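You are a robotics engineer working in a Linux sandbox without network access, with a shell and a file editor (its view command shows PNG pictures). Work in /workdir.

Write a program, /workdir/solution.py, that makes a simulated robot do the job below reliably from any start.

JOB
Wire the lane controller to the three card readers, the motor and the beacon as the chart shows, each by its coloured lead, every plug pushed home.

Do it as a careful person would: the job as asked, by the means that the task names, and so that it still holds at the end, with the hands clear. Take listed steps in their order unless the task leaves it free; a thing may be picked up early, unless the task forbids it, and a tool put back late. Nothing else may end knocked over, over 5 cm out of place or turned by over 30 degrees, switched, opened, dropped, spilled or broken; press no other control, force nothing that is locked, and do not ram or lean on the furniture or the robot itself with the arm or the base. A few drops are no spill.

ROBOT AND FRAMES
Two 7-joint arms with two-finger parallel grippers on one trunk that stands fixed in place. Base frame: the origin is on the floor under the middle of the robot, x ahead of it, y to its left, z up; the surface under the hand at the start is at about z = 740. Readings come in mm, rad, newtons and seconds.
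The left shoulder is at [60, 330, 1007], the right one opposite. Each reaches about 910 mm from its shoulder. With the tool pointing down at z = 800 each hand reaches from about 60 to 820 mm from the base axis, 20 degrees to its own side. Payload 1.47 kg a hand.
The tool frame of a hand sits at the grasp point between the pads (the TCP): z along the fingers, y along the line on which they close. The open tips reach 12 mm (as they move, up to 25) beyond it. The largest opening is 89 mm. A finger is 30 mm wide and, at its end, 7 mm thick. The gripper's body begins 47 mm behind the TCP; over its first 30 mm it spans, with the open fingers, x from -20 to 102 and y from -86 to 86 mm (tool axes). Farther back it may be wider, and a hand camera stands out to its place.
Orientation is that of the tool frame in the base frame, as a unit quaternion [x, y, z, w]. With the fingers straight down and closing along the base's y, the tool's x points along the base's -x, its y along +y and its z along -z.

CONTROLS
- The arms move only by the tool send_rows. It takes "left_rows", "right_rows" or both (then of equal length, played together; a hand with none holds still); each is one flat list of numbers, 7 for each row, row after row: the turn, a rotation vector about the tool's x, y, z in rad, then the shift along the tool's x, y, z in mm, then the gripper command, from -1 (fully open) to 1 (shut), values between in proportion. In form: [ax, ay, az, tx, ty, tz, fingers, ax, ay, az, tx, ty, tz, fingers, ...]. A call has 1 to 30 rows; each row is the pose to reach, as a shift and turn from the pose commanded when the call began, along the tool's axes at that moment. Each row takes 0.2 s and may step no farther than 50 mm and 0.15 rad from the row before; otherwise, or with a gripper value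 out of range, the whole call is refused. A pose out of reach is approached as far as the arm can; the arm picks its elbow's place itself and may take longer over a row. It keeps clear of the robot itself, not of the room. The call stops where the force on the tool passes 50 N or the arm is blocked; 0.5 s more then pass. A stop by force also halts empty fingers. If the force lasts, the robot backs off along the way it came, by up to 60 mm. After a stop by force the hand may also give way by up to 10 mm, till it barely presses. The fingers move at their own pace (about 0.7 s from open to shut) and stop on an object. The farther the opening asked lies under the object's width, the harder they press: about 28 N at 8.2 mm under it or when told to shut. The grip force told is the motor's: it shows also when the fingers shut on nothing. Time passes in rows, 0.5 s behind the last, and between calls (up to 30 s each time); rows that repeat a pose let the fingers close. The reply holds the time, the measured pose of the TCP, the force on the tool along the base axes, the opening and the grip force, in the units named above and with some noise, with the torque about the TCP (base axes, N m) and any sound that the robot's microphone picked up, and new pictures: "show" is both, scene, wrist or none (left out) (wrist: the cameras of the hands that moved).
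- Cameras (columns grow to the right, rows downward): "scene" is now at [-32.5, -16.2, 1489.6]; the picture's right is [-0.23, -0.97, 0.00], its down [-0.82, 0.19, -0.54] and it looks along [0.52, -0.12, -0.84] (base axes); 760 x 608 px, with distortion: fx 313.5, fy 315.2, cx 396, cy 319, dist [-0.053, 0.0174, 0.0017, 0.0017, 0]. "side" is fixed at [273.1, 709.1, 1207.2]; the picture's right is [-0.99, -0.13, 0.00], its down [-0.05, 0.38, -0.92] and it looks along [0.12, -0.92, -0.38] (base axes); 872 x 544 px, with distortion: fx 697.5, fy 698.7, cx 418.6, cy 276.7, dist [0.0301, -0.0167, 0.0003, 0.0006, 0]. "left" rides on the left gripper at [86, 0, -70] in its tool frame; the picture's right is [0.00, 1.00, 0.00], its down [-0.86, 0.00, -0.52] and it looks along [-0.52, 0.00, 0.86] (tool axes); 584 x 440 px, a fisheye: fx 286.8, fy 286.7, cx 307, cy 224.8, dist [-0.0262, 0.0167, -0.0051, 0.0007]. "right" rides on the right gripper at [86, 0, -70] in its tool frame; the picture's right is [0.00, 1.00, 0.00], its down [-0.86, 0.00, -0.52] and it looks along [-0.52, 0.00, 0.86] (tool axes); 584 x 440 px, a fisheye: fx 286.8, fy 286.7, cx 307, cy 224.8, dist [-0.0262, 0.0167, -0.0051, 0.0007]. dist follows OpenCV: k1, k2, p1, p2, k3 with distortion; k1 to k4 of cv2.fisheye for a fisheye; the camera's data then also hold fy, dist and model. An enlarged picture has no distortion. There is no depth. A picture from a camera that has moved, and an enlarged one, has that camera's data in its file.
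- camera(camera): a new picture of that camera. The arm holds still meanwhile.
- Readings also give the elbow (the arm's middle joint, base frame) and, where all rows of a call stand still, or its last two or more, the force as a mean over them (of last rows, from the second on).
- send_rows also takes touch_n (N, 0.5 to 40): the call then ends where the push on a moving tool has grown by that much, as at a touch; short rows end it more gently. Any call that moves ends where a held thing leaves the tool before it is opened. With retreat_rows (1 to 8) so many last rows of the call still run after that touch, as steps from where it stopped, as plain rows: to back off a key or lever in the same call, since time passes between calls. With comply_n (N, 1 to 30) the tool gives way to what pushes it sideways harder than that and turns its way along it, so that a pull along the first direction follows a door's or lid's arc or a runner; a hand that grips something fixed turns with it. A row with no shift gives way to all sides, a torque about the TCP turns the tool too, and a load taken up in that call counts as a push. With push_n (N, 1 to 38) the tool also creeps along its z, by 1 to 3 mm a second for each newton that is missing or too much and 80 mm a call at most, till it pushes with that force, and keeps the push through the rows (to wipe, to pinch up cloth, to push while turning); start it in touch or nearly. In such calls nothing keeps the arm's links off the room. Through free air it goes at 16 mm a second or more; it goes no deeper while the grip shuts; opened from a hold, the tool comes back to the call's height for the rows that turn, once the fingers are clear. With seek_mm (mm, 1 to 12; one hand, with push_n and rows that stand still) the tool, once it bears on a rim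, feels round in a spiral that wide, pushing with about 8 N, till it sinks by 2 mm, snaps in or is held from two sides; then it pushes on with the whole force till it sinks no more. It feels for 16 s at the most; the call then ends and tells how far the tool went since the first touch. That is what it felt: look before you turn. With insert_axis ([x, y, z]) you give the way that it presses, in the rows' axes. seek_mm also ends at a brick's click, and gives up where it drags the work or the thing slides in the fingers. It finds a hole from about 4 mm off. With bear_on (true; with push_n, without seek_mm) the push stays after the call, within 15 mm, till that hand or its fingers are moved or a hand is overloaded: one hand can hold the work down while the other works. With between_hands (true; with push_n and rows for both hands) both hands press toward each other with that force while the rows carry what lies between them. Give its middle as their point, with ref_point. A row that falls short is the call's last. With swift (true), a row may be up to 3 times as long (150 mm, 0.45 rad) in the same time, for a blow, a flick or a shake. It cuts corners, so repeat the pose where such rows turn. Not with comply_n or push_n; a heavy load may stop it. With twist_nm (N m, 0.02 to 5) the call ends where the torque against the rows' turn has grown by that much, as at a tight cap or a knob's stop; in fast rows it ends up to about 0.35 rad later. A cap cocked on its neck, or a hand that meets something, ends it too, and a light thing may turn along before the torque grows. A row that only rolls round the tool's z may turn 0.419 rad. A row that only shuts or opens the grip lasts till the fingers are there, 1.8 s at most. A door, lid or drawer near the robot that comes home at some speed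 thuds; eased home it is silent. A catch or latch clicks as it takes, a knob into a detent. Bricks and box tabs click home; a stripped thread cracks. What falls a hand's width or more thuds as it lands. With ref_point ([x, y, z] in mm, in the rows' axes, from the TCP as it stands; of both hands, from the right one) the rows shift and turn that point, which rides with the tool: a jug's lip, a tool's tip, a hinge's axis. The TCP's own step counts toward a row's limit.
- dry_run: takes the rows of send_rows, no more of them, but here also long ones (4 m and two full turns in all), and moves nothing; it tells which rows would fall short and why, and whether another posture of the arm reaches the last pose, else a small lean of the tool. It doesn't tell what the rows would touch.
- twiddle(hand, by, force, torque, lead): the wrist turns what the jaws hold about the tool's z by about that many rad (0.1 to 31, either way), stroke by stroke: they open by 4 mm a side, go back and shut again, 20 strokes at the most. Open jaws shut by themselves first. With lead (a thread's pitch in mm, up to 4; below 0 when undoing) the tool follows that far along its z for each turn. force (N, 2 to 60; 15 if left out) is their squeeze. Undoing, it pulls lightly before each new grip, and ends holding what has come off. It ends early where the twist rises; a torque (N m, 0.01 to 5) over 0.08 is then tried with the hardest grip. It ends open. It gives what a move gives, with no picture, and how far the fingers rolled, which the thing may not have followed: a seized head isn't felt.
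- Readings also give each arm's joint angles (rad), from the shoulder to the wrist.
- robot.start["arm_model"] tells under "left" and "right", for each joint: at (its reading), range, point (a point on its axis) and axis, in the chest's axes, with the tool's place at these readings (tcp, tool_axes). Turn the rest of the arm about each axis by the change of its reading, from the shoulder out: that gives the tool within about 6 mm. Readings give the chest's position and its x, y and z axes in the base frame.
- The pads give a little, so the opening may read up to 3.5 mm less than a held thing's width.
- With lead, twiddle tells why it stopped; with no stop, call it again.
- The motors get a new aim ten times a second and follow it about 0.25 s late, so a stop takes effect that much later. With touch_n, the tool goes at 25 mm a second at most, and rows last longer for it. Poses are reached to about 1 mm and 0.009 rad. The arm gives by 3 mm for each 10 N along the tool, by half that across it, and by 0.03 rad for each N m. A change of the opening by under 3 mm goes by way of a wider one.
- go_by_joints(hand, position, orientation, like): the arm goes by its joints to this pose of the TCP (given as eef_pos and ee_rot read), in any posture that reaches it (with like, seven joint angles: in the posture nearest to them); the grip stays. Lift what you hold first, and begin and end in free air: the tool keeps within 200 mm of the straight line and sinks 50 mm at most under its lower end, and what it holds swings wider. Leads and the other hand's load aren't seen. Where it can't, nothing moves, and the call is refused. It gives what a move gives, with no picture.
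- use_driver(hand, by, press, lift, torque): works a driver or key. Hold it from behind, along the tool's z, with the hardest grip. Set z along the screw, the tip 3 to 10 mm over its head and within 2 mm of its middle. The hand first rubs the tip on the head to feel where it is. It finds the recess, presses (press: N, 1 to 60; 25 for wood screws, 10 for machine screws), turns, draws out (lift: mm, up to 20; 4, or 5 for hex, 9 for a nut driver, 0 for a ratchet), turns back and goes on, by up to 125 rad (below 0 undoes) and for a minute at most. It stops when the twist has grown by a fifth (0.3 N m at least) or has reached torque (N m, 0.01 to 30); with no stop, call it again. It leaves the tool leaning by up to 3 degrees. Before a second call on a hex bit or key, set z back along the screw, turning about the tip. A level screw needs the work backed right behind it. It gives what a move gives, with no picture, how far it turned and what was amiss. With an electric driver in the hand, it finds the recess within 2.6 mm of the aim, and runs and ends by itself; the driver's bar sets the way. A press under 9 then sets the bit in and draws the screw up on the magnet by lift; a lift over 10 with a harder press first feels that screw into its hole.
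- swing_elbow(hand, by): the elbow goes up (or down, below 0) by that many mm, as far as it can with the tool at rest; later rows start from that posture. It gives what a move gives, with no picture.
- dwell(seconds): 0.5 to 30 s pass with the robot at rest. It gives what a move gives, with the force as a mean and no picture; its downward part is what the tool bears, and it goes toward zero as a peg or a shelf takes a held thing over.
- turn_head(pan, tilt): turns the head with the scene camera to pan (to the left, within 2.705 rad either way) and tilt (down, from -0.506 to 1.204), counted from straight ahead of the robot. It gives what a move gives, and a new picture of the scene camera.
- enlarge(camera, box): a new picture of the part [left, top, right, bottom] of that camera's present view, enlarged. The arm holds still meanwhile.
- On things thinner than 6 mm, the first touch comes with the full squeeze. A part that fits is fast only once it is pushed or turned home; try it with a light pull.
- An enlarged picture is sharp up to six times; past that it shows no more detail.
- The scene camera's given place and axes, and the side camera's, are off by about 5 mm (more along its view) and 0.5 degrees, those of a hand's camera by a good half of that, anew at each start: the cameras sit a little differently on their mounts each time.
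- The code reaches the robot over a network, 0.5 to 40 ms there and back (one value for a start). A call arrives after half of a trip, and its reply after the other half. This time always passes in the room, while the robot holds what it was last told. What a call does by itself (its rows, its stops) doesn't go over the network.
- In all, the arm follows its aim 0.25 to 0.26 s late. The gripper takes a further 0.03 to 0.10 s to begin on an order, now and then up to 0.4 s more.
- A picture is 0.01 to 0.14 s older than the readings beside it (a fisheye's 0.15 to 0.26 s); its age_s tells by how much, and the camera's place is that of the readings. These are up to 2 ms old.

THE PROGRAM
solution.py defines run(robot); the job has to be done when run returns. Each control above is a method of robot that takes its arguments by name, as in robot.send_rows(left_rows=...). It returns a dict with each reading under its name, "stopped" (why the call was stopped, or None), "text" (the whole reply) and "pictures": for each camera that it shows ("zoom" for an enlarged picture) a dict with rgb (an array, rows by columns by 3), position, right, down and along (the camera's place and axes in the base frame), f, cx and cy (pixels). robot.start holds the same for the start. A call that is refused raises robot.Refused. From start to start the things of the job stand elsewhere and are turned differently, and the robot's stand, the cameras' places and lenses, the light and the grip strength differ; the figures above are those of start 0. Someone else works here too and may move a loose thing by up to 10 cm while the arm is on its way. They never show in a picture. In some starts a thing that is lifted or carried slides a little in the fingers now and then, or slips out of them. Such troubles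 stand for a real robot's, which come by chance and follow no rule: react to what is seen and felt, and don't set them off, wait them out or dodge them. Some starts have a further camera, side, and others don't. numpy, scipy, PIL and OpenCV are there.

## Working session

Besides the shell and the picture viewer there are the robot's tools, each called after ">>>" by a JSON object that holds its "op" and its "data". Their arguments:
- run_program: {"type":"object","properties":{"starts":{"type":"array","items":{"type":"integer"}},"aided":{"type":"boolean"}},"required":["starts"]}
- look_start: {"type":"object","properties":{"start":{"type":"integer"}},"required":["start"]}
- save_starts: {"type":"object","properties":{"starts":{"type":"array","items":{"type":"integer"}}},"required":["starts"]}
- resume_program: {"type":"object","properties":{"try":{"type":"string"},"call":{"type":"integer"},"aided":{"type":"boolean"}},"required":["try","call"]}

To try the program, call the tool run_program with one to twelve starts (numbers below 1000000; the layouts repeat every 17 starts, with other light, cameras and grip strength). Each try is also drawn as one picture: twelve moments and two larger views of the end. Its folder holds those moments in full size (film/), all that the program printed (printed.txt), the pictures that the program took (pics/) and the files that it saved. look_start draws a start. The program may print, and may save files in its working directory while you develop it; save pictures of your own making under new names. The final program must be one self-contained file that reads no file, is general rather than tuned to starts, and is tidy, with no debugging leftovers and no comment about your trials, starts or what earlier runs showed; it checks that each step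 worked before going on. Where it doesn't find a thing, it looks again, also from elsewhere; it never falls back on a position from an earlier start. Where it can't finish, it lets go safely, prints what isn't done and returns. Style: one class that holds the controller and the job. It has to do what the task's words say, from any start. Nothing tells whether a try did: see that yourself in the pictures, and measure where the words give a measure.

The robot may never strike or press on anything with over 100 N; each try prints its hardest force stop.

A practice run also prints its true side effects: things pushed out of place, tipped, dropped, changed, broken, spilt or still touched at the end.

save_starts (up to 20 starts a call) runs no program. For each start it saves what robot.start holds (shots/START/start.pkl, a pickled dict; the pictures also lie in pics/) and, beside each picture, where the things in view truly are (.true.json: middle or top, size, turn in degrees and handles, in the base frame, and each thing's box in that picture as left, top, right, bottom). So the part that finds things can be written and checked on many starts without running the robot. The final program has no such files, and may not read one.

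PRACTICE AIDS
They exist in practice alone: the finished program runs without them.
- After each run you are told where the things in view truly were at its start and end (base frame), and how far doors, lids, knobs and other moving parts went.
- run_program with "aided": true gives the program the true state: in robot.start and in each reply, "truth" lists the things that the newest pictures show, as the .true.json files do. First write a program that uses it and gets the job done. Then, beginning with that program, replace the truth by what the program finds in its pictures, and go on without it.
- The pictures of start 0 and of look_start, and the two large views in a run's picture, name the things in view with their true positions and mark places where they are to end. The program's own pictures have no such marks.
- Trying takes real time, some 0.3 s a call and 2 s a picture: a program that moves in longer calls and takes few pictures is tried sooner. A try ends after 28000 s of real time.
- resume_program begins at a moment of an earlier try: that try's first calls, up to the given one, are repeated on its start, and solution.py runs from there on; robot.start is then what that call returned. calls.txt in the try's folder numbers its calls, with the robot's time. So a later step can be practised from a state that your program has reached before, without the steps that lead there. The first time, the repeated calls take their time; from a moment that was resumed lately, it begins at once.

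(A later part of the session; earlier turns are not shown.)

```bash
cd /workdir; mkdir -p dev; cat > dev/cam.py <<'EOF'
import numpy as np, cv2, json, pickle
from PIL import Image
class Cam:
    def __init__(s,p):
        s.rgb=p.get('rgb'); s.pos=np.array(p['position'],float)
        s.R=np.array([p['right'],p['down'],p['along']],float).T
        u,_,vt=np.linalg.svd(s.R); s.R=u@vt
        s.f=p['f']; s.fy=p.get('fy',p['f']); s.cx=p['cx']; s.cy=p['cy']
        s.dist=np.array(p.get('dist',[0]*5),float); s.model=p.get('model','pin')
        s.K=np.array([[s.f,0,s.cx],[0,s.fy,s.cy],[0,0,1]])
    def proj(s,P):
        P=np.asarray(P,float); q=(P-s.pos)@s.R
        x,y,z=q[...,0],q[...,1],q[...,2]
        if s.model=='fisheye':
            r=np.hypot(x,y)+1e-12; t=np.arctan2(r,z); k=s.dist
            td=t*(1+k[0]*t**2+k[1]*t**4+k[2]*t**6+k[3]*t**8)
            a,b=x/r*td,y/r*td
        else:
            a,b=x/z,y/z
            if s.model=='radial':
                k1,k2,p1,p2,k3=s.dist; r2=a*a+b*b; g=1+k1*r2+k2*r2**2+k3*r2**3
                a,b=a*g+2*p1*a*b+p2*(r2+2*a*a), b*g+p1*(r2+2*b*b)+2*p2*a*b
        return np.stack([a*s.f+s.cx,b*s.fy+s.cy],-1)
    def ray(s,uv):
        uv=np.asarray(uv,float); sh=uv.shape[:-1]; u=uv.reshape(-1,1,2)
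        if s.model=='fisheye': n=cv2.fisheye.undistortPoints(u,s.K,s.dist)
        elif s.model=='radial': n=cv2.undistortPoints(u,s.K,s.dist)
        else: n=(u-[s.cx,s.cy])/[s.f,s.fy]
        n=n.reshape(-1,2); d=np.c_[n,np.ones(len(n))]@s.R.T
        return (d/np.linalg.norm(d,axis=1,keepdims=True)).reshape(sh+(3,))
    def onz(s,uv,z):
        d=s.ray(uv); return s.pos+d*((z-s.pos[2])/d[...,2:3])
    def onplane(s,uv,p,n):
        d=s.ray(uv); n=np.asarray(n,float); return s.pos+d*(((np.asarray(p)-s.pos)@n)/(d@n))[...,None]
    def warp(s,o,ex,ey,nx,ny):
        g=np.asarray(o,float)+np.arange(nx)[None,:,None]*np.asarray(ex,float)+np.arange(ny)[:,None,None]*np.asarray(ey,float)
        uv=s.proj(g).astype(np.float32)
        return cv2.remap(s.rgb,uv[...,0],uv[...,1],cv2.INTER_CUBIC)
def load(png):
    p=json.load(open(png[:-4]+'.json')); p['rgb']=np.array(Image.open(png).convert('RGB')); return Cam(p)
def tri(cams,uvs):
    A=np.zeros((3,3));b=np.zeros(3)
    for c,u in zip(cams,uvs):
        d=c.ray(np.array(u,float)); M=np.eye(3)-np.outer(d,d); A+=M; b+=M@c.pos
    P=np.linalg.solve(A,b)
    return P,[np.linalg.norm(c.proj(P)-u) for c,u in zip(cams,uvs)]
EOF
python3 -c "
import sys; sys.path.insert(0,'dev')
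from cam import *
ims=[]
for n in ('scene','left','right','side'):
    c=load(f'shots/0/pics/000_{n}.png')
    im=c.warp([800,400,740],[0,-1,0],[-1,0,0],950,600).copy()
    for x in range(200,801,100): cv2.line(im,(0,800-x),(949,800-x),(255,0,255),1); cv2.putText(im,str(x),(0,800-x-2),0,.5,(255,255,0))
    for y in range(-500,401,100): cv2.line(im,(400-y,0),(400-y,599),(255,0,255),1); cv2.putText(im,str(y),(400-y,595),0,.5,(255,255,0))
    ims.append(im)
Image.fromarray(np.vstack([np.hstack(ims[:2]),np.hstack(ims[2:])])).save('v/t.png')
"
```

```text
(no output)
```

View /workdir/v/t.png

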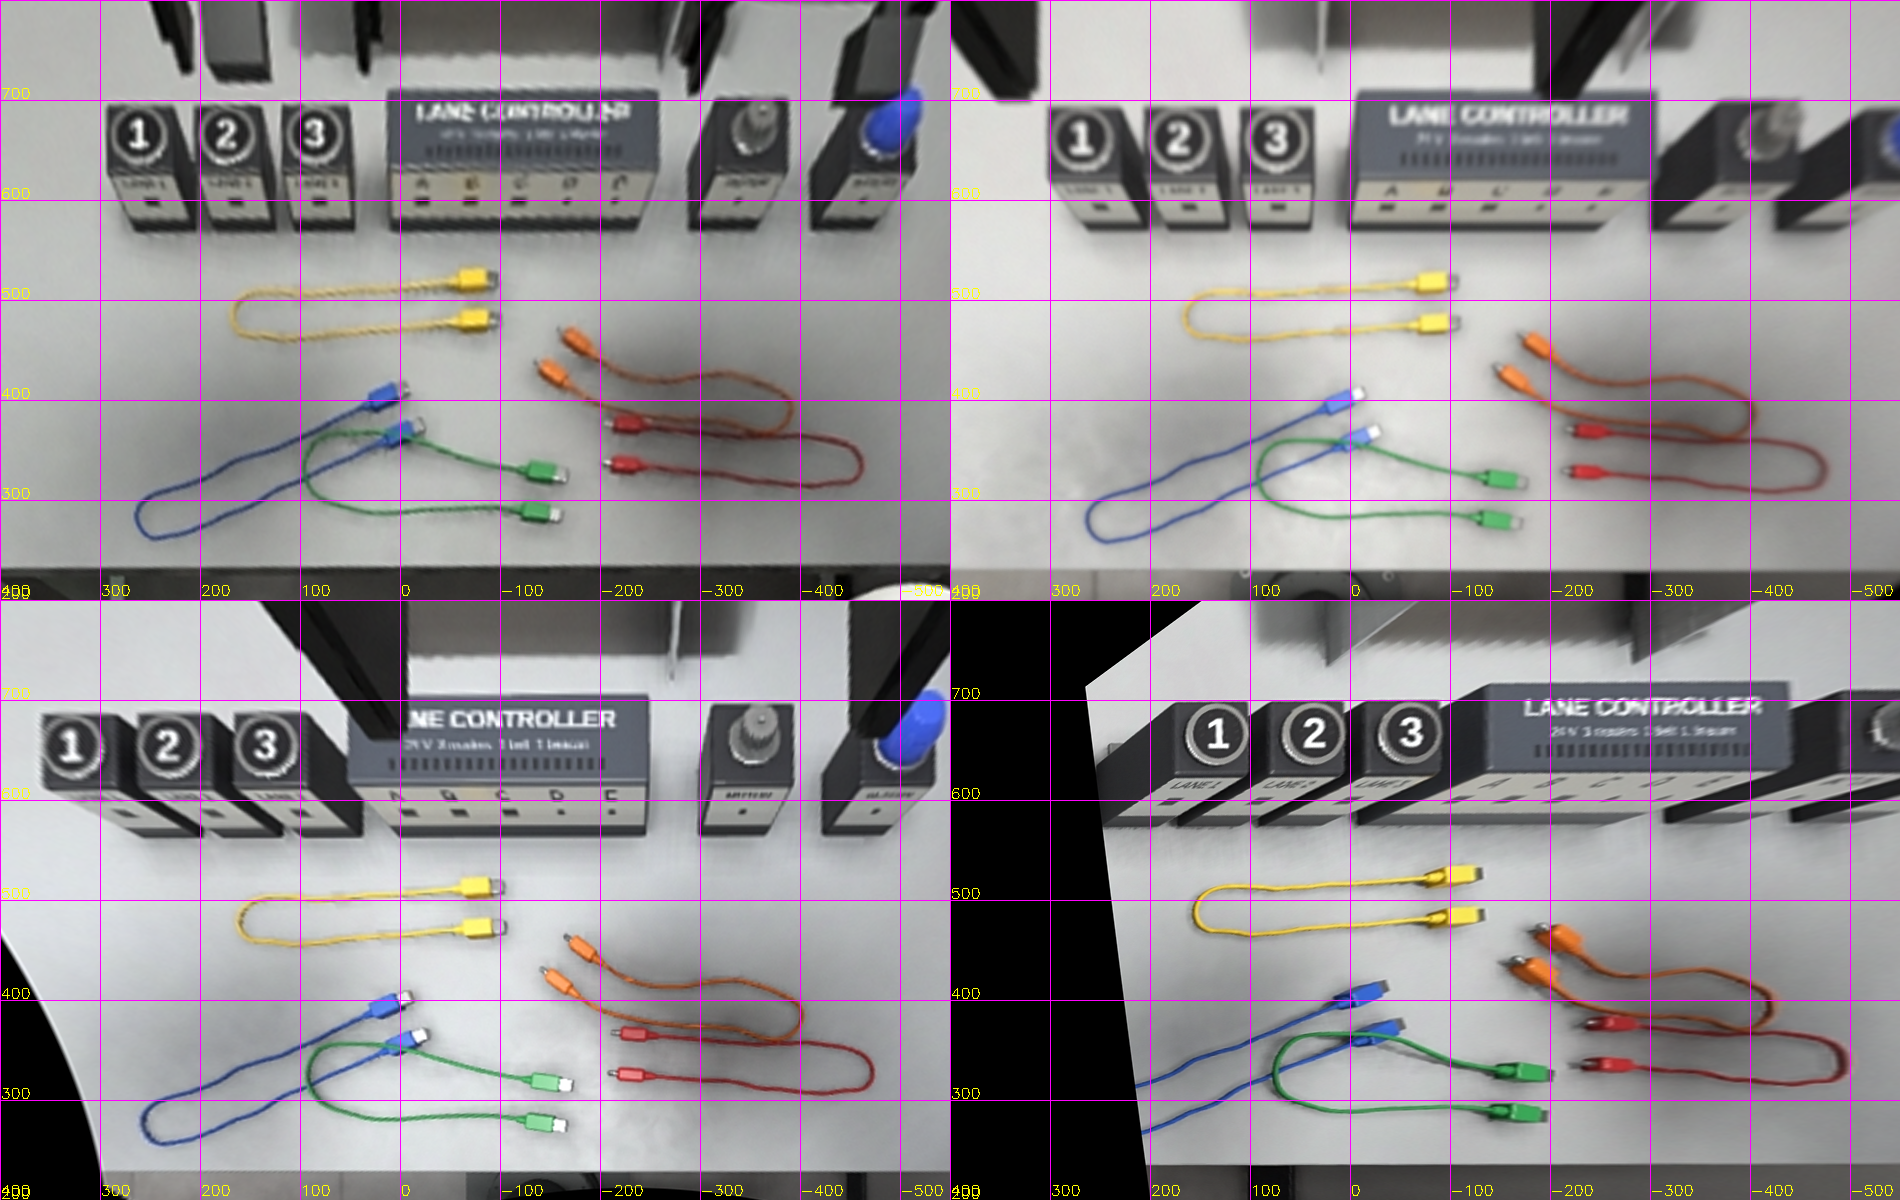

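```bash
cd /workdir; cat > dev/base.py <<'EOF'
import numpy as np, cv2
from scipy.spatial.transform import Rotation as Rot
def down(yaw=0.0,pitch=0.0):
    return (Rot.from_euler('z',yaw)*Rot.from_euler('y',-pitch)*Rot.from_quat([0,1,0,0])).as_matrix()
class B:
    def __init__(s,robot):
        s.r=robot; s.last=robot.start; s.grip={'left':-1,'right':-1}
    def pose(s,h):
        return np.array(s.last[h+'_eef_pos'],float),Rot.from_quat(s.last[h+'_ee_rot']).as_matrix()
    def move(s,h,p=None,R=None,g=None,step=40,rstep=0.14,hold=0,verbose=False,**kw):
        if g is not None: s.grip[h]=g
        while True:
            p0,R0=s.pose(h)
            p=p0 if p is None else np.array(p,float); R=R0 if R is None else R
            t=R0.T@(p-p0); a=Rot.from_matrix(R0.T@R).as_rotvec()
            n=max(1,int(np.ceil(max(np.linalg.norm(t)/step,np.linalg.norm(a)/rstep))))
            rows=[[*(a*k/n),*(t*k/n),s.grip[h]] for k in range(1,n+1)]
            rows+= [rows[-1]]*hold
            s.last=s.r.send_rows(**{h+'_rows':[float(x) for r in rows[:30] for x in r]},**kw)
            if verbose or s.last['stopped']: print(s.last['text'])
            if n<=30 or s.last['stopped']: break
        return s.last
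    def rep(s,h,tag=''):
        l=s.last; p,R=s.pose(h)
        print(tag,'t',l['time'],h,l[h+'_eef_pos'],np.round(Rot.from_matrix(R@down().T).as_euler('zyx',degrees=True),2),'F',l[h+'_force'],'M',l[h+'_moment'],'w',l[h+'_width'],l[h+'_finger_force'],l['stopped'])
EOF
cat dev/base.py > solution.py; cat >> solution.py <<'EOF'
def run(robot):
    b=B(robot)
    b.move('left',[400,300,1050],down()); b.rep('left')
    b.move('right',[480,-110,850],down(),verbose=True); b.rep('right')
    robot.camera(camera='right')
    r=robot.enlarge(camera='right',box=[200,120,420,290]); print(r['text'], {k:v for k,v in r['pictures']['zoom'].items() if k!='rgb'}, r['pictures']['zoom']['rgb'].shape)
    b.move('right',[530,-110,800],down(0,0.3)); b.rep('right')
    robot.camera(camera='right')
    robot.enlarge(camera='right',box=[200,100,420,270])
    b.move('right',[530,-330,800],down(0,0.3)); b.rep('right')
    robot.camera(camera='right')
    robot.enlarge(camera='right',box=[200,100,420,270])
    b.move('right',[490,-80,800],down(-np.pi/2,0)); b.rep('right')
    robot.camera(camera='right')
    robot.enlarge(camera='right',box=[200,150,420,320])
    b.move('right',[350,-230,800],down(np.pi/2,0)); b.rep('right')
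    robot.camera(camera='right')
    robot.enlarge(camera='right',box=[200,150,420,320])
    b.move('right',[400,-350,1000],down()); b.rep('right')
    b.move('left',[530,150,800],down(0,0.3)); b.rep('left')
    robot.camera(camera='left')
    robot.enlarge(camera='left',box=[200,100,420,270])
    robot.camera(camera='scene')
    robot.enlarge(camera='scene',box=[280,100,460,260])
    robot.camera(camera='side')
EOF
```

```text
(no output)
```

>>> {"op": "run_program", "data": {"starts": [0]}}

```text
start 0: the program ran to its end; ended at 24 s after 23 calls; force stops 0; side effects: none; picture: runs/002_start0/film.png
truly, at the start (base frame, mm): yellow lead middle [485.0, 57.0, 743.0]; yellow plug middle [472.0, -81.0, 747.0], turned -177.0 degrees; yellow plug middle [512.0, -79.0, 747.0], turned -177.0 degrees; green lead middle [318.0, -9.0, 747.0]; green plug middle [281.0, -141.0, 747.0], turned 172.0 degrees; green plug middle [320.0, -147.0, 747.0], turned 172.0 degrees; blue lead middle [317.0, 145.0, 743.0]; blue plug middle [359.0, -6.0, 747.0], turned -157.0 degrees; blue plug middle [396.0, 10.0, 747.0], turned -157.0 degrees; red lead middle [338.0, -366.0, 743.0]; red plug middle [328.0, -229.0, 747.0], turned -4.0 degrees; red plug middle [368.0, -232.0, 747.0], turned -4.0 degrees; orange lead middle [397.0, -296.0, 743.0]; orange plug middle [420.0, -158.0, 747.0], turned -37.0 degrees; orange plug middle [452.0, -182.0, 747.0], turned -37.0 degrees
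truly, at the end (base frame, mm): yellow lead middle [485.0, 57.0, 743.0]; yellow plug middle [472.0, -81.0, 747.0], turned -177.0 degrees; yellow plug middle [512.0, -79.0, 747.0], turned -177.0 degrees; green lead middle [318.0, -9.0, 747.0]; green plug middle [281.0, -141.0, 747.0], turned 172.0 degrees; green plug middle [320.0, -147.0, 747.0], turned 172.0 degrees; blue lead middle [317.0, 145.0, 743.0]; blue plug middle [359.0, -6.0, 747.0], turned -157.0 degrees; blue plug middle [396.0, 10.0, 747.0], turned -157.0 degrees; red lead middle [338.0, -366.0, 743.0]; red plug middle [328.0, -229.0, 747.0], turned -4.0 degrees; red plug middle [368.0, -232.0, 747.0], turned -4.0 degrees; orange lead middle [397.0, -296.0, 743.0]; orange plug middle [420.0, -158.0, 747.0], turned -37.0 degrees; orange plug middle [452.0, -182.0, 747.0], turned -37.0 degrees
 t 2.3 left [400.4, 299.4, 1051.1] [ 0.    0.   -0.23] F [0.0, 0.2, -0.1] M [0.02, -0.02, -0.01] w 88.7 0.0 None
time: 4.4
left_eef_pos: [400.6, 299.7, 1050.8]
left_ee_rot: [-0.001, 1.0, 0.0, 0.0]
left_force: [-0.7, -0.2, -0.2]
left_moment: [0.0, 0.0, 0.03]
left_width: 88.7
left_finger_force: 0.0
left_joint angles: [0.387, -0.483, -0.237, 2.244, -0.112, 1.37, -2.941]
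left_elbow: [-17.4, 373.8, 1289.5]
right_eef_pos: [480.8, -110.2, 849.4]
right_ee_rot: [0.0, 1.0, -0.002, -0.001]
right_force: [-0.2, -0.3, -0.4]
right_moment: [-0.01, 0.04, 0.02]
right_width: 88.7
right_finger_force: 0.1
right_joint angles: [1.496, 0.353, -1.056, 2.169, 0.412, 0.838, -2.958]
right_elbow: [114.8, -210.3, 1274.2]
right joints allow a turn about the tool's z of: [6.283, -0.175]
chest position: [-0.1, 0.4, 1007.1]
chest axes: [[1.0, 0.0001, 0.0], [-0.0001, 1.0, 0.0], [0.0, 0.0, 1.0]]
head pan, tilt: [-0.229, 1.004]
 t 4.4 right [480.8, -110.2, 849.4] [ 0.    0.11 -0.23] F [-0.2, -0.3, -0.4] M [-0.01, 0.04, 0.02] w 88.7 0.1 None
2.38 times; it has an f, cx and cy of its own {'position': array([ 394.3, -110.1,  919. ]), 'right': array([ 0.0013,  1.    , -0.0034]), 'down': array([8.563e-01, 6.000e-04, 5.165e-01]), 'along': array([ 0.5165, -0.0035, -0.8563]), 'f': 683.4, 'cx': 282.9, 'cy': 347.2, 'age_s': 0.22} (584, 584, 3)
 t 5.7 right [529.6, -110.4, 801.4] [ -0.08 -17.14   0.22] F [0.0, -0.1, 1.0] M [-0.01, 0.05, 0.01] w 88.7 0.1 None
 t 8.2 right [527.1, -328.5, 796.6] [ -0.1  -17.25   0.1 ] F [0.4, -0.3, 1.2] M [0.01, 0.01, -0.01] w 88.7 0.0 None
 t 12.0 right [494.1, -81.9, 801.4] [-89.84  -0.24  -0.4 ] F [1.2, 0.1, -0.2] M [-0.01, 0.0, -0.02] w 88.7 0.2 None
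 t 18.1 right [362.9, -214.4, 800.1] [71.29  0.08  0.51] F [0.6, -0.4, -0.4] M [0.03, 0.04, 0.06] w 88.7 0.1 None
 t 21.2 right [400.2, -349.7, 1001.1] [-0.11  0.   -0.46] F [-0.2, 0.4, -0.6] M [-0.01, 0.0, -0.01] w 88.7 0.1 None
 t 23.6 left [526.3, 152.5, 799.1] [  0.02 -17.25   0.12] F [-0.7, 0.2, 0.0] M [0.01, 0.01, 0.0] w 88.7 0.1 None
```

```bash
cd /workdir; ls -R runs/002_start0; cat runs/002_start0/calls.txt | cut -c1-200; python3 -c "
from PIL import Image
import glob
fs=sorted(glob.glob('runs/002_start0/pics/*.png'))
fs=[f for f in fs if not '000_' in f]
print(fs)
W=Image.new('RGB',(4*584,2*584))
for k,f in enumerate(fs[:8]):
    W.paste(Image.open(f),((k//2)*584,(k%2)*584))
W.resize((2000,1000),Image.LANCZOS).save('v/t.png')
"
```

```text
runs/002_start0:
calls.txt
film
film.png
pics
printed.txt
solution.py

runs/002_start0/film:
00_0s.png
01_6s.png
02_6s.png
03_12s.png
04_12s.png
05_18s.png
06_18s.png
07_24s.png
08_24s.png
09_24s.png
10_24s.png
11_24s.png

runs/002_start0/pics:
000_left.json
000_left.png
000_right.json
000_right.png
000_scene.json
000_scene.png
000_side.json
000_side.png
003_right.json
003_right.png
004_zoom.json
004_zoom.png
007_right.json
007_right.png
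008_zoom.json
008_zoom.png
010_right.json
010_right.png
011_zoom.json
011_zoom.png
014_right.json
014_right.png
015_zoom.json
015_zoom.png
018_right.json
018_right.png
019_zoom.json
019_zoom.png
023_left.json
023_left.png
024_zoom.json
024_zoom.png
025_scene.json
025_scene.png
026_zoom.json
026_zoom.png
027_side.json
027_side.png
1 2.3 s send_rows
2 4.4 s send_rows
3 4.4 s camera
4 4.5 s enlarge
5 5.7 s send_rows
6 5.7 s camera
7 5.8 s enlarge
8 8.2 s send_rows
9 8.3 s camera
10 8.3 s enlarge
11 12.0 s send_rows
12 12.1 s camera
13 12.1 s enlarge
14 18.1 s send_rows
15 18.1 s camera
16 18.1 s enlarge
17 21.2 s send_rows
18 23.6 s send_rows
19 23.6 s camera
20 23.7 s enlarge
21 23.7 s camera
22 23.8 s enlarge
23 23.8 s camera
['runs/002_start0/pics/003_right.png', 'runs/002_start0/pics/004_zoom.png', 'runs/002_start0/pics/007_right.png', 'runs/002_start0/pics/008_zoom.png', 'runs/002_start0/pics/010_right.png', 'runs/002_start0/pics/011_zoom.png', 'runs/002_start0/pics/014_right.png', 'runs/002_start0/pics/015_zoom.png', 'runs/002_start0/pics/018_right.png', 'runs/002_start0/pics/019_zoom.png', 'runs/002_start0/pics/023_left.png', 'runs/002_start0/pics/024_zoom.png', 'runs/002_start0/pics/025_scene.png', 'runs/002_start0/pics/026_zoom.png', 'runs/002_start0/pics/027_side.png']
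```

View /workdir/v/t.png

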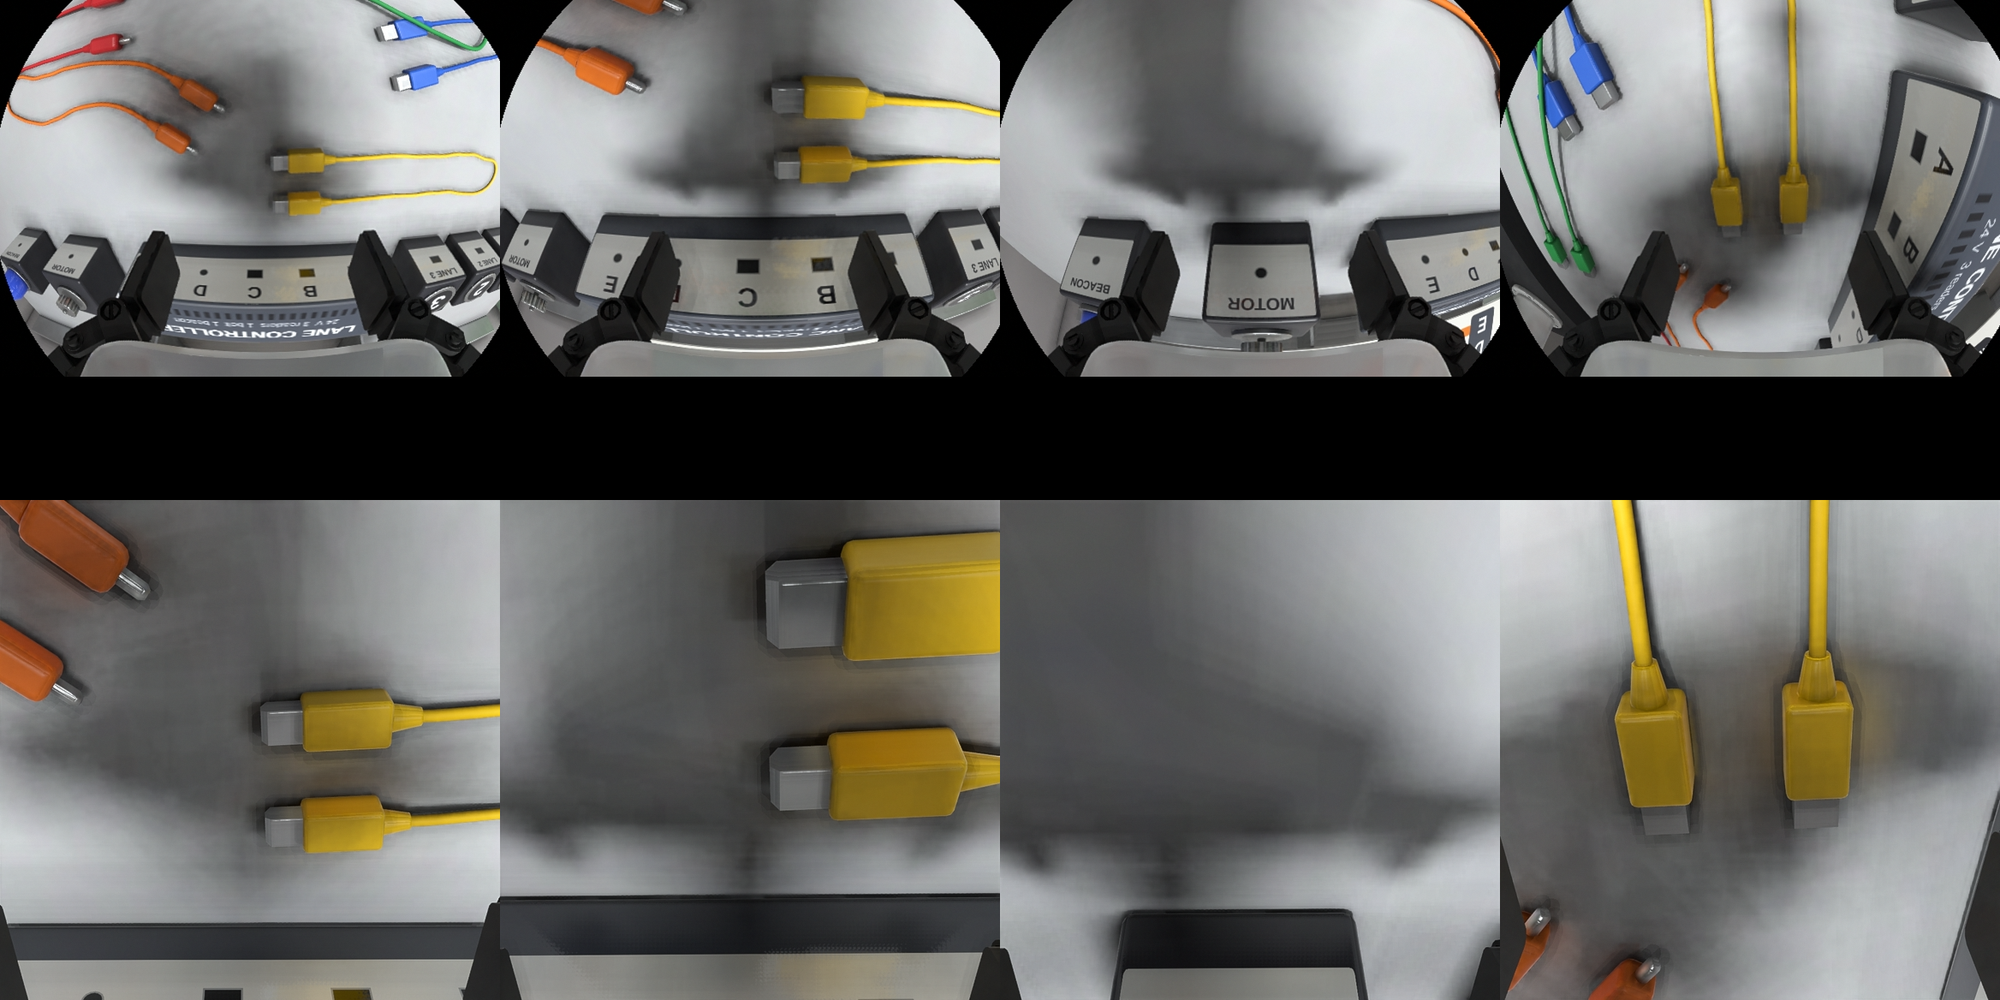

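```bash
cd /workdir; python3 -c "
import sys; sys.path.insert(0,'dev')
from cam import *
ims=[]
for i in range(17):
    cl=load(f'shots/{i}/pics/000_left.png'); cr=load(f'shots/{i}/pics/000_right.png')
    a=cl.warp([850,560,740],[0,-2,0],[-2,0,0],600,330).copy()
    b=cr.warp([850,560,740],[0,-2,0],[-2,0,0],600,330).copy()
    m=int((560-(cl.pos[1]+cr.pos[1])/2)/2)
    im=np.hstack([a[:,:m],b[:,m:]]).copy()
    for x in range(200,801,100): cv2.line(im,(0,(850-x)//2),(949,(850-x)//2),(255,0,255),1); cv2.putText(im,str(x),(0,(850-x)//2-2),0,.4,(255,255,0))
    for y in range(-600,501,100): cv2.line(im,((560-y)//2,0),((560-y)//2,599),(255,0,255),1); cv2.putText(im,str(y),((560-y)//2,325),0,.4,(255,255,0))
    cv2.putText(im,str(i),(560,30),0,1,(0,255,255),2)
    ims.append(im)
ims.append(ims[0]*0)
Image.fromarray(np.vstack([np.hstack(ims[k:k+3]) for k in range(0,18,3)])).save('v/t.png')
"
```

```text
(no output)
```

View /workdir/v/t.png

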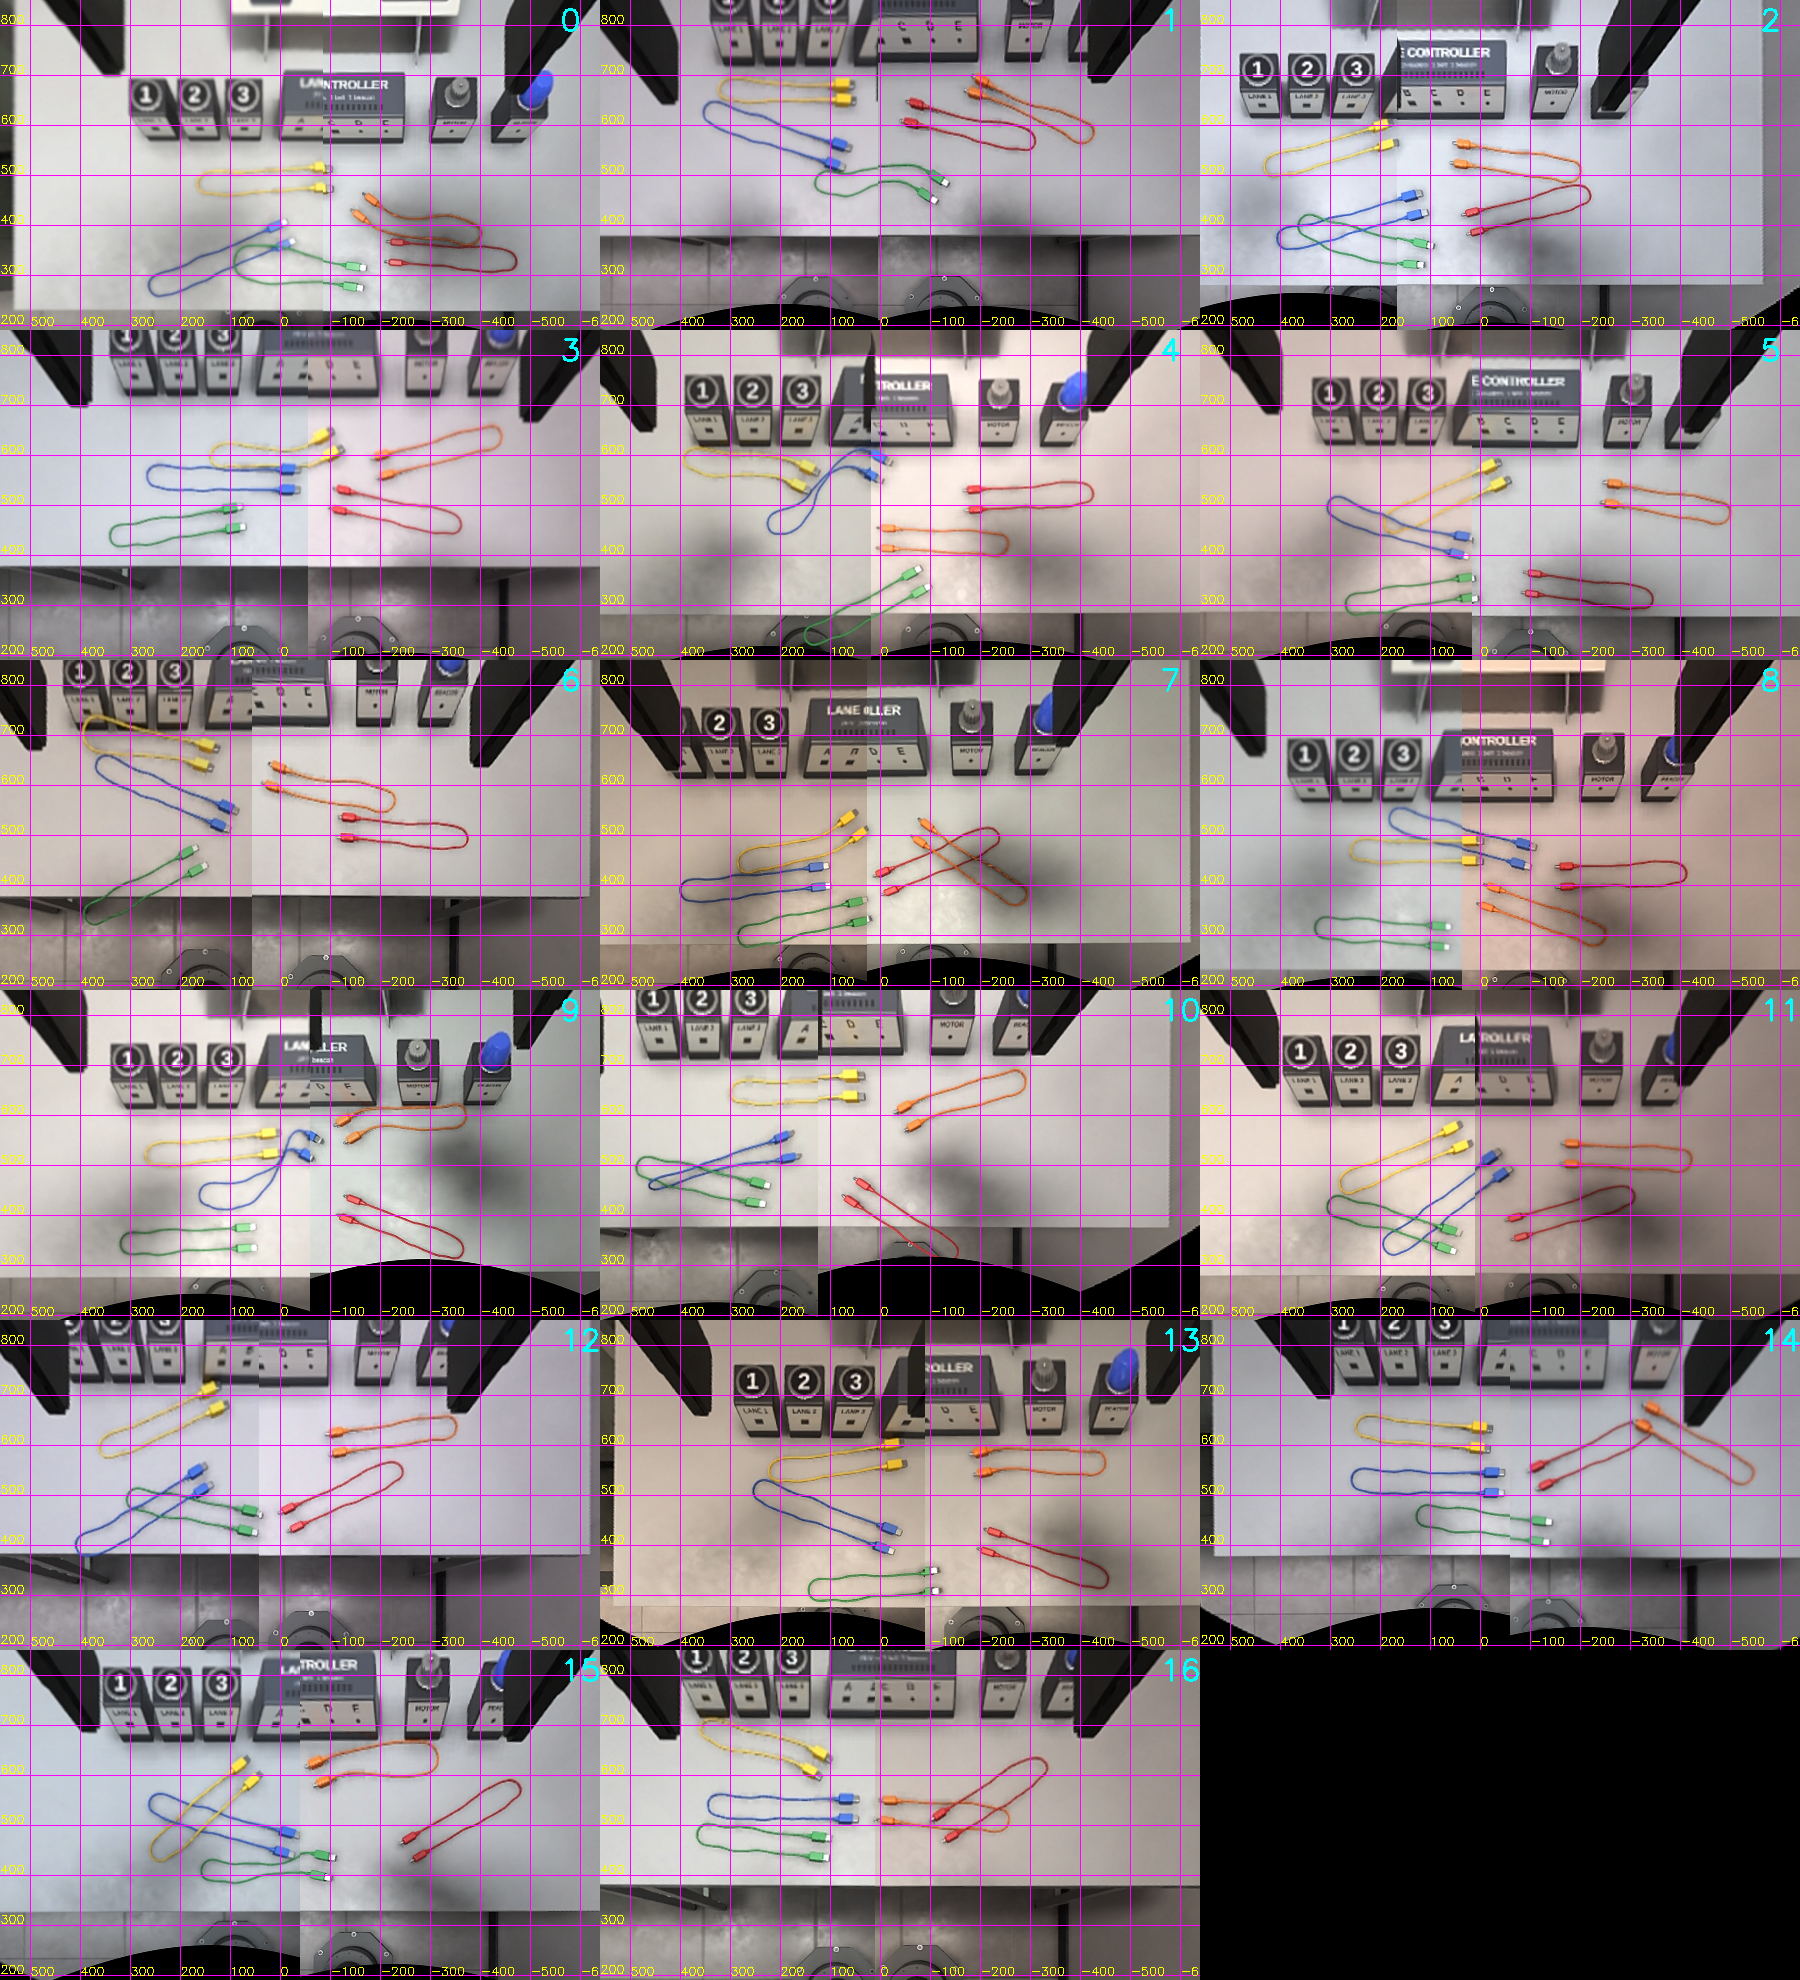

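```bash
cd /workdir; cat > dev/kin.py <<'EOF'
import numpy as np, pickle
from scipy.spatial.transform import Rotation as Rot
def rot(a,t):
    K=np.array([[0,-a[2],a[1]],[a[2],0,-a[0]],[-a[1],a[0],0]])
    return np.eye(3)+np.sin(t)*K+(1-np.cos(t))*K@K
def down(yaw=0.0,pitch=0.0):
    return (Rot.from_euler('z',yaw)*Rot.from_euler('y',-pitch)*Rot.from_quat([0,1,0,0])).as_matrix()
class Arm:
    def __init__(s,st,h):
        m=st['arm_model'][h]; s.at=np.array(m['at']); s.rng=np.array(m['range'])
        C=np.array(st['chest axes']).T; o=np.array(st['chest position'])
        s.pt=np.array(m['point'])@C.T+o; s.ax=np.array(m['axis'])@C.T; s.ax/=np.linalg.norm(s.ax,axis=1,keepdims=True)
        s.tcp=C@np.array(m['tcp'])+o; s.R=C@np.array(m['tool_axes']).T
    def fk(s,q):
        R=np.eye(3); t=np.zeros(3); P=[];A=[]
        for i in range(7):
            P.append(R@s.pt[i]+t); A.append(R@s.ax[i])
            Ri=rot(s.ax[i],q[i]-s.at[i]); t=t+R@(s.pt[i]-Ri@s.pt[i]); R=R@Ri
        return R@s.tcp+t,R@s.R,np.array(P),np.array(A)
    def ik(s,p,R,q,it=100,lim=True):
        q=np.array(q,float)
        for _ in range(it):
            t,Rt,P,A=s.fk(q)
            e=np.r_[(p-t)/300,Rot.from_matrix(R@Rt.T).as_rotvec()]
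            if np.linalg.norm(e)<1e-4: return q,True
            J=np.vstack([np.cross(A,t-P).T/300,A.T])
            dq=J.T@np.linalg.solve(J@J.T+1e-4*np.eye(6),e)
            dq*=min(1,0.3/np.abs(dq).max())
            q=q+dq
            if lim: q=np.clip(q,s.rng[:,0],s.rng[:,1])
        return q,False
EOF
cat > dev/k1.py <<'EOF'
import sys; sys.path.insert(0,'dev')
from kin import *
np.set_printoptions(precision=2,suppress=True,linewidth=200)
for i in range(17):
    st=pickle.load(open(f'shots/{i}/start.pkl','rb'))
    print(i,st['left_joint angles'],st['left_elbow'],st['right_joint angles'],st['right_elbow'])
st=pickle.load(open('shots/0/start.pkl','rb'))
a=Arm(st,'left')
print(a.fk(np.array([0.387, -0.483, -0.237, 2.244, -0.112, 1.37, -2.941]))[:3])
print(a.fk(np.zeros(7)))
a=Arm(st,'right')
print(a.fk(np.array([1.496, 0.353, -1.056, 2.169, 0.412, 0.838, -2.958]))[:3])
print(a.fk(np.zeros(7)))
EOF
python3 dev/k1.py
```

```text
0 [0.572, -0.171, 0.112, 1.843, 0.019, 1.468, -2.461] [56.6, 325.0, 1305.0] [1.349, -0.651, -0.764, 2.119, -0.433, 1.531, -2.424] [60.9, -480.8, 1262.4]
1 [0.67, -0.335, -0.272, 2.206, -0.093, 1.26, -2.702] [33.0, 372.3, 1298.3] [1.429, -0.531, -0.846, 2.119, -0.394, 1.407, -2.417] [82.6, -454.2, 1275.7]
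2 [-0.902, -0.41, 0.682, 2.105, 0.26, 1.368, 2.827] [36.8, 247.7, 1288.8] [0.646, -0.11, 0.087, 1.916, 0.01, 1.335, -2.412] [73.0, -316.8, 1304.3]
3 [1.056, -0.384, -0.374, 1.979, -0.138, 1.522, -2.426] [47.2, 394.7, 1295.4] [1.332, -0.686, -0.747, 2.126, -0.445, 1.557, -2.426] [55.4, -491.1, 1257.0]
4 [0.639, -0.442, -0.288, 2.222, -0.126, 1.347, -2.737] [6.0, 390.1, 1292.8] [1.417, -0.522, -0.81, 2.03, -0.37, 1.494, -2.433] [79.8, -449.0, 1278.5]
5 [0.677, -0.321, -0.262, 2.11, -0.084, 1.342, -2.695] [33.9, 369.1, 1299.6] [1.115, -0.524, -0.438, 2.103, -0.215, 1.52, -2.402] [34.5, -434.9, 1284.9]
6 [0.604, -0.482, -0.269, 2.093, -0.124, 1.517, -2.77] [-6.1, 393.7, 1291.4] [1.04, -0.442, -0.379, 2.096, -0.159, 1.461, -2.429] [36.5, -410.9, 1291.7]
7 [0.661, -0.377, -0.284, 2.222, -0.108, 1.283, -2.714] [20.5, 377.8, 1296.8] [1.449, -0.379, -0.876, 2.087, -0.298, 1.314, -2.456] [92.8, -411.8, 1291.5]
8 [0.642, -0.424, -0.281, 2.183, -0.117, 1.37, -2.733] [7.3, 387.7, 1294.1] [1.023, -0.478, -0.374, 2.121, -0.169, 1.473, -2.436] [29.4, -416.1, 1289.9]
9 [0.691, -0.255, -0.241, 2.018, -0.061, 1.372, -2.67] [50.6, 355.3, 1304.6] [1.218, -0.3, -0.991, 2.019, -0.26, 1.3, -2.822] [80.6, -401.4, 1294.7]
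10 [1.089, -0.667, -0.78, 2.115, -0.45, 1.539, -2.698] [19.6, 483.0, 1261.9] [0.267, 0.068, 0.255, 1.815, -0.017, 1.262, -2.615] [126.2, -299.6, 1293.6]
11 [0.668, -0.36, -0.278, 2.185, -0.099, 1.304, -2.707] [24.3, 374.4, 1299.3] [1.417, -0.499, -0.853, 2.147, -0.379, 1.354, -2.428] [81.3, -443.6, 1280.7]
12 [1.089, -0.56, -0.422, 2.105, -0.22, 1.557, -2.414] [26.7, 444.5, 1281.7] [0.806, -0.272, -0.145, 1.962, -0.038, 1.45, -2.47] [45.8, -358.3, 1303.8]
13 [0.702, -0.175, -0.22, 2.094, -0.04, 1.218, -2.644] [65.4, 341.3, 1304.3] [1.061, -0.672, -0.759, 2.19, -0.445, 1.482, -2.677] [16.2, -481.5, 1258.3]
14 [0.504, -0.04, 0.056, 1.894, 0.002, 1.288, -2.583] [96.3, 310.1, 1303.7] [1.393, -0.56, -0.834, 2.173, -0.412, 1.382, -2.419] [74.8, -457.3, 1276.5]
15 [0.705, -0.188, -0.223, 2.037, -0.044, 1.288, -2.644] [62.2, 341.7, 1303.8] [1.358, -0.635, -0.794, 2.173, -0.44, 1.457, -2.417] [66.3, -480.1, 1267.4]
16 [1.059, -0.44, -0.386, 2.004, -0.161, 1.548, -2.429] [39.6, 410.1, 1292.0] [0.93, -0.36, -0.272, 1.958, -0.096, 1.529, -2.463] [38.2, -386.4, 1299.9]
(array([ 400.67,  300.5 , 1050.75]), array([[-1., -0.,  0.],
       [-0.,  1.,  0.],
       [-0.,  0., -1.]]), array([[  59.77,  330.32, 1007.1 ],
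       [  59.77,  330.32, 1007.1 ],
       [ -66.27,  381.63, 1266.63],
       [ -19.75,  376.05, 1290.28],
       [ 326.07,  315.37, 1297.54],
       [ 326.07,  315.37, 1297.54],
       [ 400.62,  300.43, 1200.55]]))
(array([ -41.24,  330.38, 1889.41]), array([[-1.,  0.,  0.],
       [-0., -1.,  0.],
       [ 0.,  0.,  1.]]), array([[  59.77,  330.32, 1007.1 ],
       [  59.77,  330.32, 1007.1 ],
       [  59.79,  330.33, 1300.15],
       [ 112.27,  330.4 , 1300.09],
       [  34.77,  330.38, 1642.61],
       [  34.77,  330.38, 1642.61],
       [ -41.24,  330.36, 1739.61]]), array([[ 0.,  0., -1.],
       [-0.,  1.,  0.],
       [-0.,  0., -1.],
       [-0.,  1., -0.],
       [ 0., -0., -1.],
       [-0.,  1., -0.],
       [-0., -0., -1.]]))
(array([ 481.23, -110.02,  849.73]), array([[-1.,  0.,  0.],
       [ 0.,  1., -0.],
       [-0., -0., -1.]]), array([[  60.03, -329.68, 1007.1 ],
       [  60.03, -329.68, 1007.1 ],
       [  67.56, -228.71, 1282.05],
       [ 115.  , -207.89, 1273.1 ],
       [ 406.44, -122.9 , 1096.55],
       [ 406.44, -122.9 , 1096.55],
       [ 481.19, -109.46,  999.53]]))
(array([ -40.97, -329.68, 1889.45]), array([[-1.,  0., -0.],
       [-0., -1.,  0.],
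       [-0.,  0.,  1.]]), array([[  60.03, -329.68, 1007.1 ],
       [  60.03, -329.68, 1007.1 ],
       [  59.98, -329.67, 1300.1 ],
       [ 112.55, -329.64, 1300.1 ],
       [  35.05, -329.62, 1642.63],
       [  35.05, -329.62, 1642.63],
       [ -40.91, -329.7 , 1739.65]]), array([[ 0.,  0.,  1.],
       [-0.,  1.,  0.],
       [ 0., -0.,  1.],
       [-0.,  1., -0.],
       [ 0., -0.,  1.],
       [-0.,  1., -0.],
       [-0.,  0.,  1.]]))
```

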